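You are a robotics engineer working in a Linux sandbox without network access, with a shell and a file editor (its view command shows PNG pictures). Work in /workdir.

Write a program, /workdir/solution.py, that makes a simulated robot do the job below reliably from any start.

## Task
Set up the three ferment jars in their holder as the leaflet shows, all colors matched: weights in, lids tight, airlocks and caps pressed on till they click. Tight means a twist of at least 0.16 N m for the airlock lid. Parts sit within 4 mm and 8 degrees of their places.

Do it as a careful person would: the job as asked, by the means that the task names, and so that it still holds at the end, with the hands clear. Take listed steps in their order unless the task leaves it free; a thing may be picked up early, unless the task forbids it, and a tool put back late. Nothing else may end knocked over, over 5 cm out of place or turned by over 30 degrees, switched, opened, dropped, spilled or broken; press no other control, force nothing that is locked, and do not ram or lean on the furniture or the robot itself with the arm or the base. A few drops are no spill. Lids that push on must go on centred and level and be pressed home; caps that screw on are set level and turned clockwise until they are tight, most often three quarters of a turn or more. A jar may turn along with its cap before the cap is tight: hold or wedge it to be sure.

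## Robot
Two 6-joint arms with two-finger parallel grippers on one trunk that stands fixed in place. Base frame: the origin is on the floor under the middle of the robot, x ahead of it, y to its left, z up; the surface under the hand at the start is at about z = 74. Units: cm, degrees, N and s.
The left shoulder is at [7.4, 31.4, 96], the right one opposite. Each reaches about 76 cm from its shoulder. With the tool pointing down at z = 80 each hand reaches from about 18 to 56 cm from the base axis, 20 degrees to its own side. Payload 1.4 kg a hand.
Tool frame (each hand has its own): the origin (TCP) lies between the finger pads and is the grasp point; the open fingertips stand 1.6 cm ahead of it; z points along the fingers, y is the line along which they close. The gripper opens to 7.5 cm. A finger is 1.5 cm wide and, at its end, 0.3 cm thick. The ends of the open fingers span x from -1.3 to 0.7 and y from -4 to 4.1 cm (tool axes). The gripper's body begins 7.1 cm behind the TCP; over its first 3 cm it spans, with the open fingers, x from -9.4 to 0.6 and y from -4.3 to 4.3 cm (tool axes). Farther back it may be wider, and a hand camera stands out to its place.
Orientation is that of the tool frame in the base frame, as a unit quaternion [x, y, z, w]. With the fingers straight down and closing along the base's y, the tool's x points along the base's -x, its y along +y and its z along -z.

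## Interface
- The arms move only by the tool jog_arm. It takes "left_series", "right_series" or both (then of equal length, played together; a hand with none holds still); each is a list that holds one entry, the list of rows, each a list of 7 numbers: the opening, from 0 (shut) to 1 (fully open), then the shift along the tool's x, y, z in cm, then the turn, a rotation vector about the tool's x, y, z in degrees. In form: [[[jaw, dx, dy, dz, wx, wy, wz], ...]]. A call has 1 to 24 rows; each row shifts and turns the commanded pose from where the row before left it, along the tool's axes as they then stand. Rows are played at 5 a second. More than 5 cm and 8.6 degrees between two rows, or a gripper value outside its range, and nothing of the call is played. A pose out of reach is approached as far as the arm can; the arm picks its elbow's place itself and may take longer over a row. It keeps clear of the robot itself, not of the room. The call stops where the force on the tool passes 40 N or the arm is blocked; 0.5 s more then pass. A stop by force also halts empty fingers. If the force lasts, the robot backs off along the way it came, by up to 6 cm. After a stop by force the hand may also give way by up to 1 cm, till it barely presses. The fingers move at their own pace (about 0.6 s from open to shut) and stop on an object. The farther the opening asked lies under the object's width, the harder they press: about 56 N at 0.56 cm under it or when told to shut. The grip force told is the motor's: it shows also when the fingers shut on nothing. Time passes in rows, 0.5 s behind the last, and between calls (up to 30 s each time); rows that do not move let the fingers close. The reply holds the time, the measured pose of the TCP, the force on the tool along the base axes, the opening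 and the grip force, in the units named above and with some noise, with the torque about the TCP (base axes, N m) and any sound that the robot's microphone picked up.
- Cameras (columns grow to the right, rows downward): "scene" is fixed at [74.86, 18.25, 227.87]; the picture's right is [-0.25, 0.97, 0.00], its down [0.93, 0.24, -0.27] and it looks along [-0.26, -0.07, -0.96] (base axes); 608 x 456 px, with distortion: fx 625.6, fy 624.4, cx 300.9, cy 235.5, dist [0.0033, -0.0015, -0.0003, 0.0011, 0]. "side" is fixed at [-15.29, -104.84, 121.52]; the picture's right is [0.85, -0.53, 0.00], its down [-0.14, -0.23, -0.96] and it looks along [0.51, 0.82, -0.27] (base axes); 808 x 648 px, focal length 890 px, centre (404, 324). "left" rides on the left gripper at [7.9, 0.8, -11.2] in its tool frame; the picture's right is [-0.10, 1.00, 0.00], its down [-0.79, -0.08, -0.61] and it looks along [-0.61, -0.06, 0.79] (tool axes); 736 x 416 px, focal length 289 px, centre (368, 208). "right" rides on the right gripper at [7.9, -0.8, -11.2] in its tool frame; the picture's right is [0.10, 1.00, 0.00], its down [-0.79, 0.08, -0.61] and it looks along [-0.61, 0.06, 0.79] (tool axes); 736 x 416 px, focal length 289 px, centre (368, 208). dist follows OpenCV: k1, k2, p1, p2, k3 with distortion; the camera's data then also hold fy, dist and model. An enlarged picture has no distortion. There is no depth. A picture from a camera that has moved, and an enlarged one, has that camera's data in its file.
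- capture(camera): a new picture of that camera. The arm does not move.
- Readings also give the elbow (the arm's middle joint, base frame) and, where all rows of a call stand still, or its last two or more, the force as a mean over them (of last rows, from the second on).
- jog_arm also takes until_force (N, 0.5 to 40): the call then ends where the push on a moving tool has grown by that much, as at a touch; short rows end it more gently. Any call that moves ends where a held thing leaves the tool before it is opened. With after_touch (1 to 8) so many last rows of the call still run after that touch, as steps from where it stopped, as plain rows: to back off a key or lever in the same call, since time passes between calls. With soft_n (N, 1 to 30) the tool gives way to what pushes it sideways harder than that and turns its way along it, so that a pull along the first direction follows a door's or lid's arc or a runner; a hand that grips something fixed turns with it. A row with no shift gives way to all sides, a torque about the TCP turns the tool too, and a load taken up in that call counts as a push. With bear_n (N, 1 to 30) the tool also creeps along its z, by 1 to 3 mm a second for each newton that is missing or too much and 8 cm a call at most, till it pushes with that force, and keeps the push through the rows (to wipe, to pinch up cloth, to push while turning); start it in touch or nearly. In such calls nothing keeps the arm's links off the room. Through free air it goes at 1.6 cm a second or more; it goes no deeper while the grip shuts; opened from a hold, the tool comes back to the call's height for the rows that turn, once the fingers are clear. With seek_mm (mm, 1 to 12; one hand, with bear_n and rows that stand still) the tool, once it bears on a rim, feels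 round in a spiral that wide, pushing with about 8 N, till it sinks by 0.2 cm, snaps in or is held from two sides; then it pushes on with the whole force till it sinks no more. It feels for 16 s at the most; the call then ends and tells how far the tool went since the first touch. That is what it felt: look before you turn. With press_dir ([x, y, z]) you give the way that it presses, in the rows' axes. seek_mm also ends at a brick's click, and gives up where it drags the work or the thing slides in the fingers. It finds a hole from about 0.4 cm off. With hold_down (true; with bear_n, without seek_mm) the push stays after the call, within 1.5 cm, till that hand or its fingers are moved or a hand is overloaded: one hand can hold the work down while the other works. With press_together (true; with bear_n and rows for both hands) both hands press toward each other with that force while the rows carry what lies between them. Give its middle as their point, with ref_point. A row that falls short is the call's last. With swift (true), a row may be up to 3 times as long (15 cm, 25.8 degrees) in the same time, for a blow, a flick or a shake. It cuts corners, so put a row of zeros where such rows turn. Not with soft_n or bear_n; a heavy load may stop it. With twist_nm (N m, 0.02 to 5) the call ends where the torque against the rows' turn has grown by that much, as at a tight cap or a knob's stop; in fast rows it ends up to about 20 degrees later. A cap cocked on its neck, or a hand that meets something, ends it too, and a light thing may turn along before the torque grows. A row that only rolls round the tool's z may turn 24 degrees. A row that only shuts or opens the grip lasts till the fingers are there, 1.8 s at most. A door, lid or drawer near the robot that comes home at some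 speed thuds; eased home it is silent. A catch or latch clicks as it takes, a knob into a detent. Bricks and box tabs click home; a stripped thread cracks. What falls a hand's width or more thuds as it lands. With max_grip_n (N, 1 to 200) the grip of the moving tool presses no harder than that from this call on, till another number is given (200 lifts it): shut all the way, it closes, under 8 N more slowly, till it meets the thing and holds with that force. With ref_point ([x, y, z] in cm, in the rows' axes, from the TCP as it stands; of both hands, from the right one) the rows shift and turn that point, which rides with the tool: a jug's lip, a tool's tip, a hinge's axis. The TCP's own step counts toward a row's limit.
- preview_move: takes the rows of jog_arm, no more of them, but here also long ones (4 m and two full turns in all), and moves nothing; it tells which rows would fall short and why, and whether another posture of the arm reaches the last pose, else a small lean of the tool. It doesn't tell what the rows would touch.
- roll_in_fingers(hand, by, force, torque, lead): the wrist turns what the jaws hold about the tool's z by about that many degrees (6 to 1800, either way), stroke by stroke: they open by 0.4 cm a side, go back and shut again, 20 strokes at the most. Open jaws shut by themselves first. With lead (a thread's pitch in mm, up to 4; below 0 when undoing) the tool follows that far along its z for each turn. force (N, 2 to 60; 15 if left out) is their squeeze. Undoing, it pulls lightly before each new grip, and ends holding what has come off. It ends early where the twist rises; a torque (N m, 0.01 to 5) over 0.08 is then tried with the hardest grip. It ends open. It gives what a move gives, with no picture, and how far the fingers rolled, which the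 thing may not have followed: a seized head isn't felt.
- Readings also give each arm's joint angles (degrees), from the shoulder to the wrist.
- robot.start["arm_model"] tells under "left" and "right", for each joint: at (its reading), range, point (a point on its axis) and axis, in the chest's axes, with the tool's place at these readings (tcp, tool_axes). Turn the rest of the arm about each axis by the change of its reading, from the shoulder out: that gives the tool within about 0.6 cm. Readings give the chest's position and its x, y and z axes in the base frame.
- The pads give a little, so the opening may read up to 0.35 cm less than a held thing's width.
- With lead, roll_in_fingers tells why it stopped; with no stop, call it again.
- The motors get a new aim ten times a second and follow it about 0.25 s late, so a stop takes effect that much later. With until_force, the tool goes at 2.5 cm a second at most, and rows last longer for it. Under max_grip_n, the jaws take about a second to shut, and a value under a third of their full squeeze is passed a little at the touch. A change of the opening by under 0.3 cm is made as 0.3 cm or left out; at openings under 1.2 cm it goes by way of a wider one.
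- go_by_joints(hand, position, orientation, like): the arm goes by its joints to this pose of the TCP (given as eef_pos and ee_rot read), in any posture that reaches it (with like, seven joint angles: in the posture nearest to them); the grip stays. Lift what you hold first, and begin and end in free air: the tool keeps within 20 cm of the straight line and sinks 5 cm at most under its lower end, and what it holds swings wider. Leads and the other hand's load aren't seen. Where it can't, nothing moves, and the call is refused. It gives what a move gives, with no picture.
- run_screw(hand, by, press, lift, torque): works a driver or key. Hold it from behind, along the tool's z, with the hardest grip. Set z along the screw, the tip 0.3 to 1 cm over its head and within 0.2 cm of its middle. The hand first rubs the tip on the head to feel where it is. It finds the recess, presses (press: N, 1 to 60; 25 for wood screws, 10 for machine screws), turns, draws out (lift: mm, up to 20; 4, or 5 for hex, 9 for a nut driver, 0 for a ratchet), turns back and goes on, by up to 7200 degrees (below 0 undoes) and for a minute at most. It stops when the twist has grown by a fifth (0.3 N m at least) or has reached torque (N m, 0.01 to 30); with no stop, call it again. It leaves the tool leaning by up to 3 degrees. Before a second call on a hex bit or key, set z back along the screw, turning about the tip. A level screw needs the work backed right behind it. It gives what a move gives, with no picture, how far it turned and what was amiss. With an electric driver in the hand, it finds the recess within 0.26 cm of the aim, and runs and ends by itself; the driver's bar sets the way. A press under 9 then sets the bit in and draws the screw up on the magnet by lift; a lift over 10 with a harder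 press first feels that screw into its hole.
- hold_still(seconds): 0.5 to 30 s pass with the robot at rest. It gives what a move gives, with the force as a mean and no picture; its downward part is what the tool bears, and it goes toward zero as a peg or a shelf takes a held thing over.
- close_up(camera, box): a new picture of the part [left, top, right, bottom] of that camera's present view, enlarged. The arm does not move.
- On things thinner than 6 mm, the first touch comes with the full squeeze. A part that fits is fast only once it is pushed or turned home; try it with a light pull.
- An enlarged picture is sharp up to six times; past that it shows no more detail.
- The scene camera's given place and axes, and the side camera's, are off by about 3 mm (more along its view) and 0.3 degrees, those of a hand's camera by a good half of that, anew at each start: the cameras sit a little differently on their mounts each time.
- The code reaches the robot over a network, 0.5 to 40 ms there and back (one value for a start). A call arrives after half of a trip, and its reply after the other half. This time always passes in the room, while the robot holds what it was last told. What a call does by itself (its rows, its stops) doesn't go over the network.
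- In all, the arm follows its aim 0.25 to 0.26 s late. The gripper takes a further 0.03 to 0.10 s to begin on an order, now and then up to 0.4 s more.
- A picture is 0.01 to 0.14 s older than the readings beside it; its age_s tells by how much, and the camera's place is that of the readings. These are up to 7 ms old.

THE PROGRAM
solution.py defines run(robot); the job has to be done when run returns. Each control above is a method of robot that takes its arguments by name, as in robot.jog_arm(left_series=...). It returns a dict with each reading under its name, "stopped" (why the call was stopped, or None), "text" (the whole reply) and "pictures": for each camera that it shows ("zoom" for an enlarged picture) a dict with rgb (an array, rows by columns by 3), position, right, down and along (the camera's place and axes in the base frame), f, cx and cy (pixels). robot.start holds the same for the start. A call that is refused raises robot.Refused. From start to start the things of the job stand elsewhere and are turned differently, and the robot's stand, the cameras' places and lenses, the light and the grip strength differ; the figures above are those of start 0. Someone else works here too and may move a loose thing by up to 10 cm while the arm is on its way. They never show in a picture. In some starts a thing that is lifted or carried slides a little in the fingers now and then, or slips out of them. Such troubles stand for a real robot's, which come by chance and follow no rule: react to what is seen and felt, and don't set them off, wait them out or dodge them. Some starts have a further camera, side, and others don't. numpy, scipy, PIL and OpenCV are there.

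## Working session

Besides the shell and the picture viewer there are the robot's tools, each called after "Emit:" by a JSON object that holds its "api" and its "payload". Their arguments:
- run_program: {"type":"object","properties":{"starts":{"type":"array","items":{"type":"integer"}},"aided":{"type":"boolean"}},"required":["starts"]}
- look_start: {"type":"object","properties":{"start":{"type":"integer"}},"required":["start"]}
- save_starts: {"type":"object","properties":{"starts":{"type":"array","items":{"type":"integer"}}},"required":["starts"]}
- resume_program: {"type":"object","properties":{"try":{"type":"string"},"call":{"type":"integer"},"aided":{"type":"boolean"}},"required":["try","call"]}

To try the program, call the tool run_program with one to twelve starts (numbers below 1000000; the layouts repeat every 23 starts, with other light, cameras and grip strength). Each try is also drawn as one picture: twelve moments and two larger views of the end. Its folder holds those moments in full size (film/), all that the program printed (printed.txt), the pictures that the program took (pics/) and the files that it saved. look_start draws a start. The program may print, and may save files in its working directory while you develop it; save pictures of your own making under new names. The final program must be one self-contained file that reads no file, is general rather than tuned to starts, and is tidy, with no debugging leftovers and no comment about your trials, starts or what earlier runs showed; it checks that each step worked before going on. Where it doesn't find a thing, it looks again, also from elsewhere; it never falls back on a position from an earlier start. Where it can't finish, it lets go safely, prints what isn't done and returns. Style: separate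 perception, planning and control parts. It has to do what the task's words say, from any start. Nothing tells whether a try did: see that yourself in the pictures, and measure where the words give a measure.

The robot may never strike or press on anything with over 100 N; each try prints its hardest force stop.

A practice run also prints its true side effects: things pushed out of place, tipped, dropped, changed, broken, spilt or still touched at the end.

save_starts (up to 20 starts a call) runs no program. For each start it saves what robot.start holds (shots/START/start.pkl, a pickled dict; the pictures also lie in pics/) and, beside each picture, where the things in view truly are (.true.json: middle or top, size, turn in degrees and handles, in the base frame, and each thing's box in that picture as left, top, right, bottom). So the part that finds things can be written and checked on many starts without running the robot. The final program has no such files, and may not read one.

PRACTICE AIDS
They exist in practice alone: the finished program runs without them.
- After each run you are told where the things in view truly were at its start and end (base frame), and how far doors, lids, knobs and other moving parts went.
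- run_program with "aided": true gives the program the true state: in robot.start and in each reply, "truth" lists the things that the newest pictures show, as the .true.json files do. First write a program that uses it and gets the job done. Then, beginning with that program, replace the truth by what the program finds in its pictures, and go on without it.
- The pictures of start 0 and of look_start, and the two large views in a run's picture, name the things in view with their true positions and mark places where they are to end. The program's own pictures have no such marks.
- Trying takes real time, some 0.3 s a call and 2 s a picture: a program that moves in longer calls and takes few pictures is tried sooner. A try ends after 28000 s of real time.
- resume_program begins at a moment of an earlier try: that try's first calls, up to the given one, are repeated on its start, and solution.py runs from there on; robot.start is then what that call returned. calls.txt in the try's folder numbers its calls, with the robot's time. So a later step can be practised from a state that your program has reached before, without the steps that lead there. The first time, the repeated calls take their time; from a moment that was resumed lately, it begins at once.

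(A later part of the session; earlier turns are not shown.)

```bash
cd /workdir && cat src/h_skills.py src/i_job.py
```

```text
# ======================================================================================
# Control: the skills of the hands
# ======================================================================================

SEARCH = ((0, 0), (0, 0), (0.15, 0), (-0.15, 0), (0, 0.15), (0, -0.15))     # where a part is tried, from its seat
TURNING_GRIP, PRESSING_GRIP = 40, 200
SNUG_TWIST, TIGHT_TWIST = 0.15, 0.25    # N m; the task asks for 0.16
THREAD_LENGTH = 530 * DEG               # about the turn that takes a lid from its rest to its seat
SNAPPING = ('airlock', 'cap')
PUSHES = (13, 19, 25, 31)


def hand_for(arm, seat):
    """The hand's pose that brings the held part to a seat with the least turn."""
    part = arm.held
    R = rot(turn_between(part.T[:3, 2], seat[:3, 2])) @ part.T[:3, :3]
    if part.kind == 'jar':
        R = rot(-seat[:3, 2] * wrap(heading(R[:, 0] @ seat[:3, :3]), np.pi / 2)) @ R
    return pose(seat[:3, 3], R) @ inv(part.local)


def misfit(T, seat):
    """How far a part at T is beside a seat and above it, and how many degrees it leans."""
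    offset = apply(inv(seat), T[:3, 3])
    return np.linalg.norm(offset[:2]), offset[2], angle_between(T[:3, 2], seat[:3, 2]) / DEG


class Skills:
    """Takes, carries and fits parts, and raises Trouble where a step's check fails."""

    def __init__(self, arms, world, eyes):
        self.arms, self.world, self.eyes = arms, world, eyes
        self.spotter = None     # the free arm, while it looks at a seat from the side

    # ---- getting about

    def other(self, arm):
        return self.arms[arm is self.arms[0]]

    def go(self, arm, goal):
        """Takes a hand, with what it holds, to a pose by a clear route."""
        points = HAND_POINTS.at(max(arm.width, arm.opening))
        if arm.held:
            points = np.vstack([points, apply(arm.held.local, arm.held.shape.skin[::5])])
        route = plan_route(arm, self.other(arm), goal, points, self.world.known([arm.held]))
        if route is None:
            raise NoRoute(f'the {arm.name} arm has no clear route')
        arm.travel(route)

    def park(self, arm):
        goal = polar_pose(arm, *PARKING)
        if np.linalg.norm(goal[:3, 3] - arm.T[:3, 3]) > 4:
            self.go(arm, goal)

    def park_free_hands(self):
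        self.spotter = None
        for arm in self.arms * 2:
            with contextlib.suppress(Trouble):
                if not arm.held:
                    self.park(arm)

    def make_room_for(self, arm):
        self.spotter = None
        self.park(self.other(arm))

    def post_spotter(self, arm, part):
        """Has the free hand look at a part's seat from the side, if it can get to such a place."""
        if self.spotter is None:
            spotter, below = self.other(arm), self.world.below(part)
            radius = min(part.shape.radius, below.shape.radius)
            points = np.vstack([outline(SPECS[part.kind].travel + z, radius, count=8) for z in (-4 * (part.kind != 'jar'), -1, 0, 1)])
            spotter.opening = spotter.OPEN
            for goal in plan_lookouts(spotter, arm, apply(self.world.seat(part), points), self.world.known([part, below])):
                with contextlib.suppress(Trouble):
                    self.go(spotter, goal)
                    self.eyes.watch(spotter)
                    self.spotter = spotter
                    return

    # ---- taking and letting go

    def take_hold(self, arm, part, grip, goal, squeeze):
        """Looks at a part from close by, and shuts the fingers on it near this pose of the hand. Gives that pose."""
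        part.tried.add(grip)
        self.make_room_for(arm)
        arm.opening = widest_opening(goal, grip.width, self.world.known([part]))
        self.go(arm, standoff(arm, goal))
        thought = apply(part.T, part.shape.middle)
        if not self.eyes.watch(arm) and part.seated:
            raise Trouble('the holder has moved')
        if part.local is None or np.linalg.norm(apply(part.T, part.shape.middle) - thought) > 1.5:
            raise Trouble(f'the {part} has moved')
        fit = self.eyes.inspect(arm, part)
        if fit.score < 0.33:
            part.lose()
            raise Trouble(f'the {part} is not where it was')
        part.T = fit.T
        things, poses = self.world.known([part]), part.T @ grip.offsets
        turns = np.array([np.linalg.norm(difference(T, goal)[3:]) for T in poses])
        goal = best_pose(arm, poses[turns <= (turns.min() if part.seated else 25 * DEG)], grip.width + 1.2, things, 1.5)[1]
        if goal is None:
            raise Trouble(f'the {part} needs another grasp')
        arm.opening = widest_opening(goal, grip.width, things)
        stop = shifted(goal, min(2.2, (arm.T[:3, 3] - goal[:3, 3]) @ way_out(goal)) * way_out(goal))
        arm.line(stop, 0.9)
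        arm.settle(stop, apply(stop, PINCH), 0.15, 0.4, 1.0, 1)
        arm.line(goal, 0.9)
        goal = self.centre_fingers(arm, part, goal)
        self.shut(arm, part, grip, squeeze)
        return goal

    def centre_fingers(self, arm, part, goal):
        """Nudges the open fingers till a picture shows them round the part as meant. Gives the hand's pose for that."""
        for _ in range(3):
            arm.settle(goal, apply(goal, PINCH), 0.15, 0.2, 1.0, 3)
            fit = self.eyes.inspect(arm, part)
            if fit.score > 0.33:
                pinch = apply(goal, PINCH)
                goal = shifted(goal, apply(fit.T @ inv(part.T), pinch) - pinch)
                part.T = fit.T
            miss = np.linalg.norm(apply(goal, PINCH) - apply(arm.T, PINCH))
            if miss < 0.35:
                break
        if miss > 0.6:
            self.back_off(arm)
            raise Trouble(f'the fingers stay {miss:.1f} cm from their place on the {part}')
        return goal

    def shut(self, arm, part, grip, squeeze):
        arm.set_opening(0, squeeze)
        if abs(arm.width - grip.width) > 0.55:
            raise Trouble(f'the fingers closed to {arm.width:.1f} cm on the {part}')
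        part.attach(arm)
        part.local[1, 3] -= apply(part.local, grip.height * UP)[1]
        arm.held, arm.grip = part, grip

    def pick(self, arm, part, grip):
        spec = SPECS[part.kind]
        self.take_hold(arm, part, grip, best_grasp(arm, grip, part.T, self.world.known([part]))[1], spec.squeeze)
        arm.bear(spec.weight, 1)
        arm.line(shifted(arm.T, 2.3 * UP), 0.8)
        self.check_hold(arm)

    def check_hold(self, arm):
        if not arm.holds():
            raise Trouble(f'the {arm.held} has left the hand')

    def open_hand(self, arm, opening):
        arm.bear(0.0)
        if arm.held:
            arm.held.attach(self.world.holder if arm.held.seated else None)
            arm.held = None
        arm.set_opening(min(opening, arm.OPEN))

    def release(self, arm):
        """Opens the fingers where they are and draws the hand back."""
        self.open_hand(arm, arm.width + 1.3)
        self.back_off(arm)

    def back_off(self, arm):
        arm.line(standoff(arm, arm.T), 1.0)

    def lower(self, arm, goal):
        """Lowers the held part till it rests. Gives how far above the goal that is."""
        arm.line(shifted(goal, -0.5 * UP), 0.45, free=False)
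        arm.bear(-1.5, 1)
        return arm.T[2, 3] - goal[2, 3]

    def remeasure(self, arm, shots, slide):
        """Notes how the held part now sits between the fingers."""
        self.check_hold(arm)
        part, fit = arm.held, self.eyes.measure_held(shots, arm, slide)
        if fit.merit < 0.3:
            fit = self.eyes.find_in_hand([shot.camera for shot in shots], arm)
        swing, part.T = angle_between(part.T[:3, 2], fit.T[:3, 2]), fit.T
        if swing > 15 * DEG:
            raise Trouble(f'the {part} has turned in the fingers')

    def set_down(self, arm, spot):
        """Puts the held part on the table."""
        part = arm.held
        self.make_room_for(arm)
        goal = best_pose(arm, spot @ spins(part.kind) @ inv(part.local), arm.grip.width + 1.2, self.world.known([part]), 2.5)[1]
        if goal is None:
            raise BadHold(f'the {part} cannot be set down there')
        self.go(arm, shifted(goal, 1.5 * UP))
        self.eyes.watch(arm)
        self.remeasure(arm, [self.eyes.shoot(arm, apply(part.T, 1.2 * part.shape.corners))], 0.3)
        self.lower(arm, hand_for(arm, spot))
        self.release(arm)
        fit = self.eyes.inspect(arm, part)
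        part.T = fit.T
        if fit.score < 0.38 or np.abs(tilt_of(fit.T) - SPECS[part.kind].tilts).min() > 10:
            part.lose(fallen=True)

    # ---- bringing a part into its seat

    def line_up(self, arm, slide):
        """Measures the held part and the thing below it in the same pictures. Gives the part's seat."""
        shots, seat = self.eyes.view_seat(arm.held, arm, self.spotter)
        self.remeasure(arm, shots, slide)
        return seat

    def hover(self, arm, seat, nudge):
        """Brings the held part to just above the rim, nudged aside by that much. Gives the seat as seen from there."""
        part, spec = arm.held, SPECS[arm.held.kind]
        for _ in range(3):
            goal = shifted(hand_for(arm, seat), nudge + spec.travel * UP)
            if goal[2, 3] > arm.T[2, 3] - 1.2:
                arm.line(shifted(arm.T, (goal[2, 3] - arm.T[2, 3] + 1.6) * UP), 0.6, load=spec.weight)
            arm.line(shifted(goal, UP), 0.6)
            arm.descend(shifted(goal, 0.4 * UP), part.T[:3, 3])
            seat = self.line_up(arm, 0.12)
            aside, height, lean = misfit(part.T, shifted(seat, nudge))
            if aside < spec.leeway and height > spec.travel + 0.1 and lean < 2.5:
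                break
        return seat

    def insert(self, arm):
        """Lowers the held part into its seat, trying again and nearby if it comes to rest on the rim."""
        part, spec = arm.held, SPECS[arm.held.kind]
        self.make_room_for(arm)
        offsets = spins(part.kind) @ inv(part.local)
        _, goal, drop = best_release(arm, part.kind, offsets, arm.grip.width, self.world.seat(part), self.world.known([part]))
        if goal is None or not arm.grip.final:
            raise BadHold(f'the {part} cannot be fitted as it is held')
        self.go(arm, shifted(goal, (spec.travel + 1.6 - drop) * UP))
        if not self.eyes.watch(arm):
            raise Trouble('the holder has moved')
        self.post_spotter(arm, part)
        seat = self.line_up(arm, 0.3)
        for x, y in SEARCH:
            seat = self.hover(arm, seat, (x, y, 0))
            goal = shifted(hand_for(arm, seat), (x, y, 0))
            arm.descend(shifted(goal, (spec.travel - 0.3) * UP), part.T[:3, 3])
            clicks = arm.clicks
            height = self.lower(arm, shifted(goal, (drop + spec.rest) * UP)) + drop + spec.rest
            part.engaged = part.kind in SNAPPING and arm.clicks > clicks
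            part.seated = part.engaged or height < spec.travel - 0.35
            if not part.engaged and (spec.rest or not part.seated):
                seat = self.line_up(arm, 0.25)
                aside, height, lean = misfit(part.T, seat)
                part.seated = aside < 0.3 and height < (spec.rest + spec.travel) / 2 and lean < 5
            if part.seated:
                return
        raise BadHold(f'the {part} does not go in')

    def confirm(self, arm, part, fastened):
        """Looks from two sides at a part that has been let go at its seat, and notes how it sits."""
        spec = SPECS[part.kind]
        self.world.put_in_seat(part, fastened)
        part.fitted = False
        self.eyes.watch(arm)
        self.post_spotter(arm, part)
        shots, seat = self.eyes.view_seat(part, arm, self.spotter)
        part.attach(None)
        part.T = shifted(seat, UP * (0 if fastened else spec.rest))
        fit = self.eyes.measure(shots, part, pose_doubt(part, part.T, 0.25, 0.4, 4, 3))
        aside, height, lean = misfit(fit.T, seat)
        if fit.score < 0.28 and not part.engaged:
            part.lose(fallen=True)
            raise Trouble(f'the {part} does not show in its place')
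        astray = aside > 0.45 or height > spec.rest + 0.4 or lean > 7
        if astray and not part.engaged:
            part.T, part.seated = fit.T, False
            raise Trouble(f'the {part} is {aside:.1f} cm beside its seat, {height:.1f} above it and leans by {lean:.0f} degrees')
        self.world.put_in_seat(part, fastened and (part.kind in SNAPPING or height < 0.35 and not astray))

    # ---- fastening

    def press(self, arm):
        """Presses the held part down, harder and harder. Tells if it has clicked."""
        part, clicks = arm.held, arm.clicks
        with contextlib.suppress(Stopped):
            arm.set_opening(0, PRESSING_GRIP)
            for force in np.unique(np.minimum(PUSHES, arm.hardest_push(arm.T))):
                if arm.clicks == clicks and not part.engaged:
                    arm.push(force)
        part.engaged |= arm.clicks > clicks
        return part.engaged

    def twist(self, arm, centre, arc, step, torque):
        """Turns the held lid clockwise till the twist has grown by torque. Gives the turn, and if that ended it."""
        start, stiff = arm.T, False
        arm.bear(-3.0)
        poses = np.array([turned(start, -angle * UP, centre) for angle in np.linspace(0, arc, int(arc / step - 0.01) + 2)[1:]])
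        try:
            arm.follow(arm.joints_for(poses), free=False, twist_nm=torque)
        except Stopped as stop:
            if 'torque' not in str(stop):
                raise
            stiff = True
        return wrap(difference(start, arm.T)[5] - arc / 2) + arc / 2, stiff

    def screw(self, arm, start, arc):
        """Turns the held lid stroke by stroke, each that long from the hand's pose start. Tells if it came tight.

        Once the twist has grown, slow and harder strokes test it; the more of them, the earlier that was.
        """
        lid, grip = arm.held, arm.grip
        centre, total, stalls = lid.T[:3, 3], 0.0, 0
        for _ in range(int(2 * THREAD_LENGTH / arc) + 6):
            stroke = (min(arc, 40 * DEG), 2 * DEG, TIGHT_TWIST) if stalls else (arc, 7.5 * DEG, SNUG_TWIST)
            turn, stiff = self.twist(arm, centre, *stroke)
            total, stalls = total + turn, (stalls + 1) * stiff
            lid.engaged |= total > np.pi
            if stalls >= (2 if total > 0.9 * THREAD_LENGTH else 4) and turn < 20 * DEG:
                return True
            self.open_hand(arm, 7.3)
            goal = shifted(start, -min(total / THREAD_LENGTH, 1) * SPECS['lid'].rest * UP)
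            angles = np.linspace(max(turn, 0), 0, int(abs(turn) / (7.5 * DEG)) + 2)[1:]
            arm.follow(arm.joints_for(np.array([turned(goal, -angle * UP, centre) for angle in angles])))
            arm.settle(goal, apply(arm.T, PINCH), 0.2, 0.3, 2.0, 3)
            self.shut(arm, lid, grip, TURNING_GRIP)
        return False

    def fasten(self, part):
        """Screws or presses a seated part home, from a new hold where need be, lets go and checks it."""
        arm = part.base if part.base in self.arms else None
        if arm and part.kind == 'lid':
            self.release(arm)
            self.world.put_in_seat(part, False)
            arm = None
        if arm is None:
            plan, squeeze = (plan_turn, TURNING_GRIP) if part.kind == 'lid' else (plan_press, SPECS[part.kind].squeeze)
            hold = plan(self.arms, part, self.world.known([part]))
            if hold.arm is None:
                part.tried.clear()
                raise Trouble(f'no hand can get hold of the {part}')
            arm = hold.arm
            start = self.take_hold(arm, part, hold.grip, hold.T, squeeze)
        fastened = self.screw(arm, start, hold.arc) if part.kind == 'lid' else not SPECS[part.kind].rest or self.press(arm)
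        self.release(arm)
        self.confirm(arm, part, fastened)
        if not part.fitted:
            raise Trouble(f'the {part} is not yet home')

    # ---- after trouble

    def withdraw(self, arm):
        """Gets a hand clear of its work. It keeps what it carries."""
        if arm.held and arm.held.seated:
            self.world.put_in_seat(arm.held, False)
        elif arm.held and not arm.holds():
            arm.held.lose(fallen=True)
            arm.held = None
        if arm.held and not arm.held.seated:
            goal = shifted(arm.T, 2 * UP)
            if np.isfinite(arm.strain(goal)):
                arm.line(goal, 0.8, load=SPECS[arm.held.kind].weight)
        else:
            self.release(arm)

    def look_in_seat(self, part):
        """Looks whether a part that has gone astray has fallen into its seat."""
        above = Thing(part.kind, T=shifted(self.world.seat(part), (SPECS[part.kind].travel + 1) * UP))
        hold = plan_press(self.arms, above, self.world.known())
        if hold.arm is not None:
            self.make_room_for(hold.arm)
            hold.arm.opening = min(hold.grip.width + 1.2, hold.arm.OPEN)
            self.go(hold.arm, standoff(hold.arm, hold.T))
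            self.confirm(hold.arm, part, part.engaged if part.kind in SNAPPING else part.kind != 'lid')

    def put_away(self, arm):
        """Sets the held part down on a free spot, as near to its usual way up as can be."""
        spot = plan_set_down(arm, self.world.known([arm.held]))
        if spot is None:
            raise Trouble(f'there is no room to set the {arm.held} down')
        self.set_down(arm, spot)


# ======================================================================================
# The job
# ======================================================================================

ATTEMPTS = 12
SURVEYS = ({'left': ((18, 37, 100, 20), (-8, 32, 97, 3), (-30, 38, 100, 20)),
            'right': ((2, 37, 100, 20), (-12, 32, 97, 3), (-30, 38, 100, 20))},
           {'left': ((35, 34, 99, 10), (5, 44, 100, 15), (-20, 46, 100, 25), (-45, 32, 99, 5)),
            'right': ((20, 34, 99, 10), (-5, 44, 100, 15), (-25, 46, 100, 25), (-45, 32, 99, 5))})


class Job:
    """Fits the parts in the leaflet's order: all jars, then the weights, the lids, the airlocks and the caps."""

    def __init__(self, robot):
        self.world = World()
        calibration = Calibration(self.world.boards)
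        self.arms = [Arm(robot, name, calibration) for name in ('left', 'right')]
        self.eyes = Eyes(robot, self.world, calibration, self.arms)
        self.skills = Skills(self.arms, self.world, self.eyes)

    def survey(self, places):
        """Looks over the whole table with the fixed camera and with each free hand."""
        free = [arm for arm in self.arms if not arm.held]
        self.skills.park_free_hands()
        shots = self.eyes.overview() + [self.eyes.shoot(arm) for arm in self.arms if arm.held]
        for arm in free if len(free) == len(self.arms) else ():
            arm.opening = 0.5
            for place in places[arm.name]:
                with contextlib.suppress(Trouble):
                    self.skills.go(arm, polar_pose(arm, *place))
                    shots.append(self.eyes.shoot(arm))
            self.skills.park(arm)
        self.eyes.make_out(shots)

    def find(self, things):
        """Makes sure that the places of these things are known."""
        for places in (*SURVEYS, SURVEYS[0]):
            if any(thing.local is None for thing in things):
                with contextlib.suppress(Trouble):
                    self.survey(places)
        missing = [str(thing) for thing in things if thing.local is None]
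        if missing:
            raise Trouble(f'not found: {", ".join(missing)}')

    def advance(self, part):
        """Takes a part as far as one grasp goes: into its seat and home, or to the table for a better grasp."""
        world, skills = self.world, self.skills
        if not part.seated and part.base is None:
            others, overturned = world.known([part]), part.overturned
            move = plan_righting(self.arms, part, others) if overturned else plan_move(self.arms, part, world.seat(part), others)
            if move.arm is None:
                part.lose()
                part.tried.clear()
                raise Trouble(f'no hand can take the {part}')
            skills.pick(move.arm, part, move.grip)
            if overturned:
                return skills.put_away(move.arm)
            if move.spot is not None:
                return skills.set_down(move.arm, move.spot)
        if not part.seated:
            skills.insert(part.base)
        skills.fasten(part)

    def recover(self, part, trouble):
        """Gets the hands clear, and brings the world up to date."""
        for arm in self.arms:
            if arm.held or arm.opening == 0 or isinstance(trouble, Stopped):
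                self.skills.withdraw(arm)
        if isinstance(trouble, BadHold) and part.base in self.arms:
            self.skills.put_away(part.base)
        if isinstance(trouble, NoRoute):
            self.skills.park_free_hands()
        if 'holder' in str(trouble):
            self.survey(SURVEYS[0])
        if part.local is None and part.misses and self.world.holder.local is not None:
            if np.linalg.norm((part.misses[-1] - self.world.seat(part)[:3, 3])[:2]) < 7:
                self.skills.look_in_seat(part)

    def fit(self, part):
        for _ in range(ATTEMPTS):
            self.find([self.world.holder, part])
            try:
                self.advance(part)
            except Trouble as trouble:
                print(f'{part}: {trouble}')
                with contextlib.suppress(Trouble):
                    self.recover(part, trouble)
            if part.fitted:
                return
        raise Trouble(f'the {part} could not be fitted')

    def work(self):
        for parts in self.world.parts.values():
            while todo := [part for part in parts if not part.fitted]:
                self.find([self.world.holder, *todo])
                self.fit(plan_next(self.arms, self.world, todo))

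    def finish(self):
        """Leaves the hands empty and clear, and tells what is not done."""
        for arm, step in itertools.product(self.arms, (self.skills.withdraw, self.skills.put_away) * 3):
            if arm.held:
                with contextlib.suppress(Trouble):
                    step(arm)
        self.skills.park_free_hands()
        undone = [str(part) for parts in self.world.parts.values() for part in parts if not part.fitted]
        print(f'Not done: {", ".join(undone)}.' if undone else 'All three jars are set up.')


def run(robot):
    job = Job(robot)
    try:
        job.work()
    except (Trouble, robot.Refused) as trouble:
        print(f'Giving up: {trouble}.')
    finally:
        job.finish()
```

```bash
cd /workdir && cat src/f_plan.py src/g_control.py
```

```text
# ======================================================================================
# Planning: kinematics, clearance and routes
# ======================================================================================

class Chain:
    """The kinematics of one arm as its readings have it. Joint angles may come in batches."""

    USEFUL = ([-180, -180, 22, -180, 25, -180], [180, 180, 165, 180, 155, 180])     # keeps clear of singular postures

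    def __init__(self, model, chest):
        real = [i for i, (low, high) in enumerate(model['range']) if high > low]
        self.real = real
        self.low, self.high = np.radians(np.clip(np.array(model['range'])[real].T, *self.USEFUL))
        self.points = np.array(model['point'])[real] + chest
        self.axes = unit(np.array(model['axis'])[real])
        u, _, vt = np.linalg.svd(np.array(model['tool_axes']).T)
        self.tool = pose(np.array(model['tcp']) + chest, u @ vt)
        self.tool, self.points, axes = self.frames(-np.radians(model['at'])[real])
        self.axes, self.tool[:3, :3] = np.round(axes), np.round(self.tool[:3, :3])
        self.wrist = np.array([self.points[5, 0], self.points[0, 1], self.points[5, 2]])
        self.points[4:] = self.wrist

    def frames(self, q):
        """The tool's pose, and a point and the axis of each joint."""
        q = np.asarray(q, float)
        T = np.broadcast_to(np.eye(4), q.shape[:-1] + (4, 4))
        points, axes = [], []
        for i, (point, axis) in enumerate(zip(self.points, self.axes)):
            points.append(T[..., :3, :3] @ point + T[..., :3, 3])
            axes.append(T[..., :3, :3] @ axis)
            K, angle = np.cross(np.eye(3), axis), q[..., i, None, None]
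            turn = np.zeros_like(T) + np.eye(4)
            turn[..., :3, :3] += np.sin(angle) * K + (1 - np.cos(angle)) * K @ K
            turn[..., :3, 3] = point - turn[..., :3, :3] @ point
            T = T @ turn
        return T @ self.tool, np.stack(points, -2), np.stack(axes, -2)

    def forward(self, q):
        return self.frames(q)[0]

    def outline(self, q):
        """Some points on the hand, and some along each link from the base on."""
        T, joints, _ = self.frames(q)
        links = np.linspace(joints[..., :4, :], joints[..., 1:5, :], 6, axis=-2)
        hand = HAND_POINTS.sparse @ np.swapaxes(T[..., :3, :3], -1, -2) + T[..., None, :3, 3]
        return hand, links.reshape(*joints.shape[:-2], -1, 3)

    def jacobian(self, q, point=None):
        T, points, axes = self.frames(q)
        return np.c_[np.cross(axes, (T[:3, 3] if point is None else point) - points), axes].T

    def inverse(self, T):
        """The joint angles with the elbow up; not-a-number where the arm is too short."""
        base, shoulder, elbow, forearm = self.points[:4]
        wrist = T[..., :3, :3] @ apply(inv(self.tool), self.wrist) + T[..., :3, 3] - base
        bearing = np.arctan2(wrist[..., 1], wrist[..., 0])
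        z = T[..., :3, 2]
        ahead = z[..., 0] * np.cos(bearing) + z[..., 1] * np.sin(bearing)
        aside = z[..., 1] * np.cos(bearing) - z[..., 0] * np.sin(bearing)
        pitch = np.arctan2(ahead, z[..., 2]) % (2 * np.pi)

        def flat(v):
            return v[2] + 1j * v[0]

        goal = (wrist[..., 2] + 1j * np.hypot(wrist[..., 0], wrist[..., 1]) - flat(shoulder - base)
                - flat(self.wrist - forearm) * np.exp(1j * pitch))
        upper, lower = flat(elbow - shoulder), flat(forearm - elbow)
        cosine = (np.abs(goal) ** 2 - abs(upper) ** 2 - abs(lower) ** 2) / (2 * abs(upper * lower))
        with np.errstate(invalid='ignore'):
            bend = np.arccos(cosine) - np.angle(lower / upper)
            lean = np.angle(goal / (upper + lower * np.exp(1j * bend)))
        q = np.stack([bearing * self.axes[0, 2], lean, bend, pitch - lean - bend,
                      np.arccos(np.clip(aside * self.tool[1, 2], -1, 1)), 0 * bearing], -1)
        rest = np.swapaxes(self.forward(q)[..., :3, :3], -1, -2) @ T[..., :3, :3]
        q[..., 5] = np.arctan2(rest[..., 1, 0], rest[..., 0, 0]) * (self.axes[5] @ self.tool[:3, 2])
        return q

    def strain(self, q):
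        """How awkward a posture is: 0 at ease, growing near the joints' ends and the arm's full stretch."""
        room = np.minimum(q - self.low, self.high - q) / DEG
        comfort = np.array([20, 20, 45, 12, 35, 25])
        with np.errstate(invalid='ignore'):
            cost = (np.maximum(0, 1 - room / comfort) ** 2 * [1, 1, 3, 1, 1, 1]).sum(-1)
            return np.where((room > 1.5).all(-1), cost, np.inf)


def hand_rotation(yaw, tilt, lean=0.0):
    """Fingers down with the camera behind them; tilt swings them ahead, lean to their left (radians)."""
    return rot(UP * yaw) @ rot((lean, 0, 0)) @ rot((0, -tilt, 0)) @ np.diag([-1.0, 1, -1])


class HandPoints:
    """Points all over the hand in its tool frame, to measure its clearance."""

    def __init__(self):
        hulls = gripper_shape(0).hulls
        finger = np.vstack([surface_points(hulls[2], 0.7), hulls[2].points, surface_points(hulls[3], 1.5)])
        self.fingers = np.vstack([finger, finger * (1, -1, 1)])
        self.sides = np.repeat([[0, 0.5, 0], [0, -0.5, 0]], len(finger), axis=0)
        camera = Convex(box((6.7, -2.1, -13.2), (9.7, 2.1, -10.2)))
        stick = Convex(box((-1.5, -1.2, -12.2), (6.7, 1.2, -11.2)))
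        wrist = box((-7.5, -3, -27), (-1.5, 3, -23.5))
        self.body = np.vstack([surface_points(hulls[4], 2.0), surface_points(hulls[5], 3.0),
                               surface_points(camera, 1.3), surface_points(stick, 2.0), wrist])
        wide = self.at(7.5)
        self.sparse = wide[np.unique(np.round(wide / 4) @ (1, 1e3, 1e6), return_index=True)[1]]

    def at(self, width):
        return np.vstack([self.fingers + self.sides * width, self.body])


HAND_POINTS = HandPoints()
PLATFORM = Shape()      # what the arms stand on, with the room that the robot keeps round it
PLATFORM.solid(box((-15, -49, 60), (19.3, 49, 92.8)))


def room_to_robot(arm, q, other):
    """For each posture, the room to the other arm and to its own upper arm, beyond what the robot insists on."""
    def gap(a, b):
        return np.linalg.norm(a[..., :, None, :] - b[..., None, :, :], axis=-1).min((-1, -2))

    (hand, links), (other_hand, other_links) = arm.chain.outline(q), other.chain.outline(other.q)
    return np.min([gap(hand, other_hand) - 6.5, gap(hand, other_links) - 8, gap(links, other_hand) - 8,
                   gap(links, other_links) - 10, gap(hand, links[..., :12, :]) - 8.5], axis=0)


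def clearance(poses, points, things, table=True):
    """For each pose, the least distance (up to 2) from the points, carried at that pose, to the things."""
    world = poses[:, :3, :3] @ points.T + poses[:, :3, 3:]
    low, high = world.min(2), world.max(2)
    least = np.minimum(2.0, low[:, 2] - TABLE if table else np.full(len(poses), 2.0))
    for shape, T in [(PLATFORM, np.eye(4))] + [(thing.shape, thing.T) for thing in things]:
        corners = apply(T, shape.corners)
        first, last = corners.min(0) - 2, corners.max(0) + 2
        near = np.flatnonzero(((low < last) & (high > first)).all(1))
        if len(near):
            rows, columns = np.nonzero(((world[near] > first[:, None]) & (world[near] < last[:, None])).all(1))
            local = apply(inv(T), world[near[rows], :, columns])
            np.minimum.at(least, near[rows], np.min([hull.distance(local) for hull in shape.hulls], axis=0))
    return least


def straight(A, B, step=1.0, turn=5 * DEG):
    """Poses from A (left out) to B along a straight line."""
    d = difference(B, A)
    count = int(max(np.linalg.norm(d[:3]) / step, np.linalg.norm(d[3:]) / turn) - 1e-6) + 1
    return np.array([stepped(A, d * k / count) for k in range(1, count + 1)])


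def within_reach(arm, poses):
    """Joint angles for these poses; those out of reach are drawn in, or tilted where the wrist's range ends."""
    poses = poses.copy()
    for _ in range(60):
        joints = arm.joints_for(poses)
        short = ~(joints[:, 2] > arm.chain.low[2])
        if not short.any():
            break
        poses[short, :3, 3] -= 0.7 * unit((poses[short, :3, 3] - arm.chain.points[0]) * (1, 1, 0))
    return np.clip(joints, arm.chain.low + 1.5 * DEG, arm.chain.high - 1.5 * DEG)


def plan_route(arm, other, goal, points, things):
    """Joint angles that lead up, across and down to the goal: as low, and as little drawn in, as is clear."""
    start, end = arm.T, arm.joints_for(goal)
    if not np.isfinite(arm.chain.strain(end)):
        return None
    count = int(max(np.abs(end - arm.q).max() / (5 * DEG), np.linalg.norm(goal[:3, 3] - start[:3, 3]) / 1.5)) + 2
    across = arm.pose_at(np.linspace(arm.q, end, count))

    def room(joints):
        return np.minimum(clearance(arm.pose_at(joints), points, [*things, other]), room_to_robot(arm, joints, other) + 1.6)

    allowed = room(np.array([arm.q, end]))
    best = (-np.inf, None)
    heights = np.r_[0, np.arange(min(start[2, 3], goal[2, 3]) + 1.5, 108, 1.5)]
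    radial = (across[:, :3, 3] - arm.chain.points[0]) * (1, 1, 0)
    for reach, height in [(99, height) for height in heights] + list(itertools.product((34, 28, 23, 19), heights[::2])):
        raised = moved(across, np.maximum(0, height - across[:, 2:3, 3]) * UP)
        drawn = moved(raised, np.minimum(0, reach - np.linalg.norm(radial, axis=1))[:, None] * unit(radial))
        joints = within_reach(arm, np.concatenate([straight(start, raised[0], 1.5), straight(raised[0], drawn[0], 1.5), drawn[1:],
                                                   straight(drawn[-1], raised[-1], 1.5), straight(raised[-1], goal, 1.5)]))
        away = np.linalg.norm(arm.pose_at(joints)[:, None, :3, 3] - [start[:3, 3], goal[:3, 3]], axis=2)
        needed = np.minimum(1.6, (allowed - 0.25 + 0.15 * np.maximum(away - 4, 0)).min(1))
        spare = (room(joints) - needed).min()
        best = max(best, (spare, joints), key=first)
        if spare >= 0:
            break
    return best[1] if best[0] > -0.8 else None


PARKING = (48, 27, 99, 0)


def polar_pose(arm, outward, reach, height, tilt):
    """A hand pose by its bearing from the shoulder (degrees towards the arm's own side), reach, height and tilt."""
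    shoulder = arm.chain.points[0] * (1, 1, 0)
    bearing = np.sign(shoulder[1]) * outward * DEG
    return pose(shoulder + reach * level(bearing) + height * UP, hand_rotation(bearing, tilt * DEG))


# ======================================================================================
# Control: one arm, with soft joints that stick
# ======================================================================================

class Trouble(Exception):
    """A step did not go as meant."""


class Stopped(Trouble):
    """The robot cut a move short."""


class NoRoute(Trouble):
    """Something is in an arm's way."""


class BadHold(Trouble):
    """A part has to be put down and taken anew."""


class Arm:
    """Drives an arm through the angles that its joints aim at, and tells where its hand truly is."""

    STIFFNESS = np.array([7500, 7000, 7000, 1300, 1300, 1300.0])        # N cm per radian
    FRICTION = np.radians([0.32, 0.62, 0.22, 0.38, 0.42, 0.33])         # how far a joint trails its aim
    SCATTER = np.radians([0.09, 0.12, 0.1, 0.13, 0.13, 0.13])           # how well it makes a small step
    PLAY = np.radians([0.14, 0, 0, 0, 0, 0])                            # how far it may be from its motor's angle
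    OPEN = 7.5

    def __init__(self, robot, name, calibration):
        self.robot, self.name, self.errors = robot, name, calibration.errors[name]
        self.chain = Chain(robot.start['arm_model'][name], np.array(robot.start['chest position']))
        self.clicks = 0
        self.q = np.radians(robot.start[f'{name}_joint angles'])[self.chain.real]
        self.read(robot.start)
        self.aim = self.motors
        self.lead = np.array([-self.FRICTION, self.FRICTION])
        self.opening = self.width
        self.load = 0.0
        self.held, self.grip = None, None
        self.lens = robot.start['pictures'][name]
        self.mount = inv(self.chain.forward(self.motors)) @ View(self.lens).camera

    def read(self, reply):
        def get(key):
            return np.array(reply[f'{self.name}_{key}'], float)

        self.motors = np.radians(get('joint angles'))[self.chain.real]
        self.locate(pose(get('eef_pos'), Rotation.from_quat(get('ee_rot')).as_matrix()))
        self.width = float(get('width'))
        self.force = get('mean force' if f'{self.name}_mean force' in reply else 'ft_force')
        self.torque = get('ft_torque')
        self.clicks += any(sound in str(reply.get('heard')) for sound in ('snap', 'click'))
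        self.reply = reply

    def locate(self, reading):
        """Refines the motors' angles by a reading of the tool's pose. The joints follow where their play ends."""
        weight = 1 / np.r_[[0.012] * 3, [0.05 * DEG] * 3]
        J = self.chain.jacobian(self.motors) * weight[:, None]
        gap = difference(reading, self.chain.forward(self.motors)) * weight
        self.motors = self.motors + np.linalg.solve(J.T @ J + np.eye(6) / (0.04 * DEG) ** 2, J.T @ gap)
        self.q = np.clip(self.q, self.motors - self.PLAY, self.motors + self.PLAY)

    # ---- where the hand truly is

    def _corrections(self):
        e = self.errors
        return shifted(turned(np.eye(4), e[9:12], self.chain.points[0]), e[6:9]), pose(e[12:15], rot(e[15:]))

    def pose_at(self, q):
        base, tool = self._corrections()
        return base @ self.chain.forward(q + self.errors[:6]) @ tool

    def joints_for(self, T):
        base, tool = self._corrections()
        return self.chain.inverse(inv(base) @ T @ inv(tool)) - self.errors[:6]

    @property
    def T(self):
        return self.pose_at(self.q)

    def sensitivity(self, q):
        """How the hand's true pose changes with each of the arm's errors."""
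        T = self.pose_at(q)
        return np.c_[self.chain.jacobian(q), transport(T[:3, 3] - self.chain.points[0]),
                     np.kron(np.eye(2), T[:3, :3])]

    @property
    def shape(self):
        return gripper_shape(round(self.width, 1))

    def holds(self):
        return self.width > self.grip.width - 0.7

    def strain(self, T):
        return self.chain.strain(self.joints_for(T))

    def hardest_push(self, T):
        """How hard the hand at T can push down before it lags its aim so far that it counts as blocked."""
        q = self.joints_for(T)
        return 21 / np.linalg.norm(self.chain.jacobian(q)[:3] @ self.give(UP, q=q))

    # ---- motion

    def give(self, force, point=None, torque=(0, 0, 0), q=None):
        """How far the joints must aim beyond their angles for the hand to exert this force and torque."""
        J = self.chain.jacobian(self.q if q is None else q, point)
        return J.T @ np.r_[force, np.multiply(torque, 100)] / self.STIFFNESS

    def rows_between(self, start, end):
        """The fewest rows that take the aim evenly from start to end."""
        for count in itertools.count(1):
            poses = self.chain.forward(np.linspace(start, end, count + 1))
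            steps = np.linalg.inv(poses[:-1]) @ poses[1:]
            rows = np.c_[steps[:, :3, 3], Rotation.from_matrix(steps[:, :3, :3]).as_rotvec() / DEG]
            if (np.linalg.norm(rows.reshape(-1, 2, 3), axis=2) < (4.6, 8.2)).all():
                return np.c_[np.full(count, np.clip(self.opening / self.OPEN, 0, 1)), rows].tolist()

    def play(self, aims, **options):
        """Sends these aims, one row each, and more where they lie far apart."""
        rows = [row for start, end in itertools.pairwise([self.aim, *aims]) for row in self.rows_between(start, end)]
        self.aim = np.array(aims[-1])
        for at in range(0, len(rows), 24):
            self.read(self.robot.jog_arm(**{f'{self.name}_series': [rows[at:at + 24]]}, **options))
            if self.reply['stopped']:
                self.aim, self.load = self.motors, 0.0
                raise Stopped(self.reply['stopped'])

    def follow(self, path, load=None, free=True, **options):
        """Takes the joints through these angles, each led by as much as friction and load hold it back.

        load is the weight that the hand is to bear by the end; below zero, it presses down.
        """
        if not np.isfinite(path).all():
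            raise Trouble(f'the {self.name} arm cannot reach there')
        loads = np.linspace(self.load, self.load if load is None else load, len(path) + 1)[1:]
        aims, before, sense = [], self.q, np.zeros(6, int)
        lead = self.aim - self.q - self.give(UP * self.load)
        lead = np.clip(lead, *self.lead)
        for q, self.load in zip(path, loads):
            moves = np.abs(q - before) > 0.04 * DEG
            sense = np.where(moves, np.sign(q - before), sense).astype(int)
            lead = np.where(moves, self.lead[(sense > 0).astype(int), range(6)], lead)
            before = np.where(moves, q, before)
            aims.append(q + lead + self.give(UP * self.load, q=q))
        self.play(aims, **options)
        if free and np.abs(path[-1] - self.q).max() > 6 * DEG:
            self.play([self.q])
            self.aim, self.load = self.motors, 0.0
            raise Stopped(f'the {self.name} arm was held up')
        if free:
            miss = np.clip(path[-1] - self.q, -self.FRICTION, self.FRICTION) * (sense != 0)
            self.lead += np.where([sense < 0, sense > 0], 0.6, 0.15) * miss
            middle = self.lead.mean(0)
            half = np.clip(self.lead[1] - middle, 0.6 * self.FRICTION, 1.7 * self.FRICTION)
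            self.lead = np.array([middle - half, middle + half])

    def travel(self, path):
        """Follows a long path of joint angles at an even pace, with a gentle start and end."""
        path, step = np.vstack([self.q, path]), 2.6 if self.held else 3.5
        poses = self.chain.forward(path)
        steps = np.array([difference(b, a) for a, b in zip(poses, poses[1:])])
        length = np.maximum(np.linalg.norm(steps[:, :3], axis=1) / step, np.linalg.norm(steps[:, 3:], axis=1) / (7 * DEG))
        along = np.r_[0, np.cumsum(length + 1e-6)]
        pace = np.r_[0.4, 0.8, np.ones(max(0, int(along[-1] - 1.3))), 0.7, 0.3]
        at = np.cumsum(pace) / pace.sum() * along[-1]
        self.follow(np.array([np.interp(at, along, joint) for joint in path.T]).T)

    def line(self, goal, step=1.2, **options):
        """Moves the hand straight to a pose."""
        self.follow(self.joints_for(straight(self.T, goal, step, 6 * DEG)), **options)

    def settle(self, goal, point=None, across=0.05, height=0.2, turn=0.7, tries=6):
        """Nudges the fewest joints till a point that rides with the hand is within these bounds of its goal."""
        local = np.zeros(3) if point is None else apply(inv(self.T), point)
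        weight = 1 / np.r_[across, across, height, [turn * DEG] * 3]
        for _ in range(tries):
            T = self.T
            gap = np.r_[apply(goal, local) - apply(T, local), difference(goal, T)[3:]] * weight
            if np.abs(gap).max() < 1:
                return True
            J = self.chain.jacobian(self.q, apply(T, local)) * weight[:, None]
            options = []
            for used in map(np.array, itertools.product((0, 1), repeat=6)):
                A = J * used
                step = np.linalg.solve(A.T @ A + np.eye(6) / (3 * DEG) ** 2, A.T @ gap)
                cost = ((gap - A @ step) ** 2).sum() + 0.5 * ((A * self.SCATTER) ** 2).sum()
                options.append((cost if used.any() else np.inf, step))
            self.follow([self.q + min(options, key=lambda option: option[0])[1]])
        return False

    def descend(self, goal, point):
        """Sinks to a pose in small steps, and keeps a point that rides with the hand right over its place there."""
        local = apply(inv(self.T), point)
        target = apply(goal, local)
        sense = np.sign(self.aim[0] - self.q[0] - self.lead[:, 0].mean())
        for _ in range(int((point[2] - target[2]) / 0.3) + 3):
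            point = apply(self.T, local)
            if point[2] < target[2] + 0.12:
                break
            J = self.chain.jacobian(self.q, point)
            outward = np.cross(J[3:, 1], UP)
            swing, ahead, rise = np.linalg.solve(np.column_stack([J[:3, 0], outward, UP]), target - point)
            step = np.linalg.solve(J, np.r_[0.7 * ahead * outward + max(-0.3, rise - 0.05) * UP, 0, 0, 0])
            if np.linalg.norm(swing * J[:3, 0]) > 0.04:
                step[0] = 0.9 * swing + 0.7 * (np.sign(swing) - sense) * self.FRICTION[0]
                sense = np.sign(swing)
            self.play([self.aim + step])

    def bear(self, load, rows=2):
        """Stays in place and bears this weight; below zero, it presses down."""
        self.follow([self.q] * rows, load, False)

    def push(self, force):
        """Pushes straight down with this force for a moment, and eases off again."""
        self.load = -2.0
        loads = np.r_[-force * np.array([0.25, 0.5, 0.7, 0.85, 1, 1, 1, 1, 0.8, 0.6, 0.4, 0.2]), self.load]
        self.play([self.q + self.give(load * UP) for load in loads])

    def set_opening(self, opening, force=None):
        """Moves the fingers while the arm stands still."""
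        self.opening = opening
        self.play([self.aim] * 2, **({} if force is None else {'max_grip_n': force}))
```

```bash
cd /workdir && ls runs | tail -15; ls -la runs/025_start135 runs/025_start135/pics | head -60; cat runs/025_start135/calls.txt; ./L 025_start135; free -m; cat /sys/fs/cgroup/memory.max /sys/fs/cgroup/memory.peak /sys/fs/cgroup/memory.events 2>/dev/null
```

```text
024_start118
024_start119
024_start120
025_start130
025_start131
025_start132
025_start133
025_start134
025_start135
025_start136
025_start137
025_start138
025_start139
025_start140
025_start141
runs/025_start135:
total 1264
drwxr-xr-x  4 agent agent    4096 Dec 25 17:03 .
drwxr-xr-x 87 agent agent    4096 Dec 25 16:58 ..
-rw-r--r--  1 agent agent     347 Jan  1  1970 calls.txt
-rw-r--r--  1 agent agent     131 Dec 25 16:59 dev.txt
drwxr-xr-x  2 agent agent    4096 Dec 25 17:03 film
-rw-r--r--  1 agent agent 1265619 Jan  1  1970 film.png
drwxr-xr-x  2 agent agent    4096 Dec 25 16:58 pics
-rw-r--r--  1 agent agent       0 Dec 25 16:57 printed.txt
-rw-r--r--  1 agent agent      68 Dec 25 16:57 solution.py

runs/025_start135/pics:
total 5784
drwxr-xr-x 2 agent agent   4096 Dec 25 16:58 .
drwxr-xr-x 4 agent agent   4096 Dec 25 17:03 ..
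-rw-r--r-- 1 agent agent    198 Jan  1  1970 000_left.json
-rw-r--r-- 1 agent agent 393872 Jan  1  1970 000_left.png
-rw-r--r-- 1 agent agent    196 Jan  1  1970 000_right.json
-rw-r--r-- 1 agent agent 424331 Jan  1  1970 000_right.png
-rw-r--r-- 1 agent agent    272 Jan  1  1970 000_scene.json
-rw-r--r-- 1 agent agent 387787 Jan  1  1970 000_scene.png
-rw-r--r-- 1 agent agent    199 Jan  1  1970 000_side.json
-rw-r--r-- 1 agent agent 886910 Jan  1  1970 000_side.png
-rw-r--r-- 1 agent agent    194 Jan  1  1970 004_zoom.json
-rw-r--r-- 1 agent agent 395401 Jan  1  1970 004_zoom.png
-rw-r--r-- 1 agent agent    194 Jan  1  1970 005_zoom.json
-rw-r--r-- 1 agent agent 386540 Jan  1  1970 005_zoom.png
-rw-r--r-- 1 agent agent    193 Jan  1  1970 006_zoom.json
-rw-r--r-- 1 agent agent 362464 Jan  1  1970 006_zoom.png
-rw-r--r-- 1 agent agent    195 Jan  1  1970 008_left.json
-rw-r--r-- 1 agent agent 391952 Jan  1  1970 008_left.png
-rw-r--r-- 1 agent agent    196 Jan  1  1970 010_left.json
-rw-r--r-- 1 agent agent 402390 Jan  1  1970 010_left.png
-rw-r--r-- 1 agent agent    195 Jan  1  1970 013_left.json
-rw-r--r-- 1 agent agent 413860 Jan  1  1970 013_left.png
-rw-r--r-- 1 agent agent    197 Jan  1  1970 017_right.json
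-rw-r--r-- 1 agent agent 455809 Jan  1  1970 017_right.png
-rw-r--r-- 1 agent agent    198 Jan  1  1970 019_right.json
-rw-r--r-- 1 agent agent 446962 Jan  1  1970 019_right.png
-rw-r--r-- 1 agent agent    198 Jan  1  1970 021_right.json
-rw-r--r-- 1 agent agent 482853 Jan  1  1970 021_right.png
1 3.7 s jog_arm
2 7.1 s jog_arm
3 7.1 s close_up
4 7.2 s close_up
5 7.2 s close_up
6 9.4 s jog_arm
7 9.4 s capture
8 11.4 s jog_arm
9 11.4 s capture
10 13.4 s jog_arm
11 13.4 s capture
12 17.1 s jog_arm
13 19.7 s jog_arm
14 19.7 s capture
15 21.2 s jog_arm
16 21.2 s capture
17 23.1 s jog_arm
18 23.1 s capture
19 26.7 s jog_arm
20 56.3 s jog_arm
[0 0s] SURVEY missing ['holder', 'parts tray', 'jar tray', 'leaflet']
[19 27s] HOLD green jar left h9.8 t28 at [56.08 33.82 74.97]
               total        used        free      shared  buff/cache   available
Mem:            3984         363        3574          13         277        3621
Swap:              0           0           0
```

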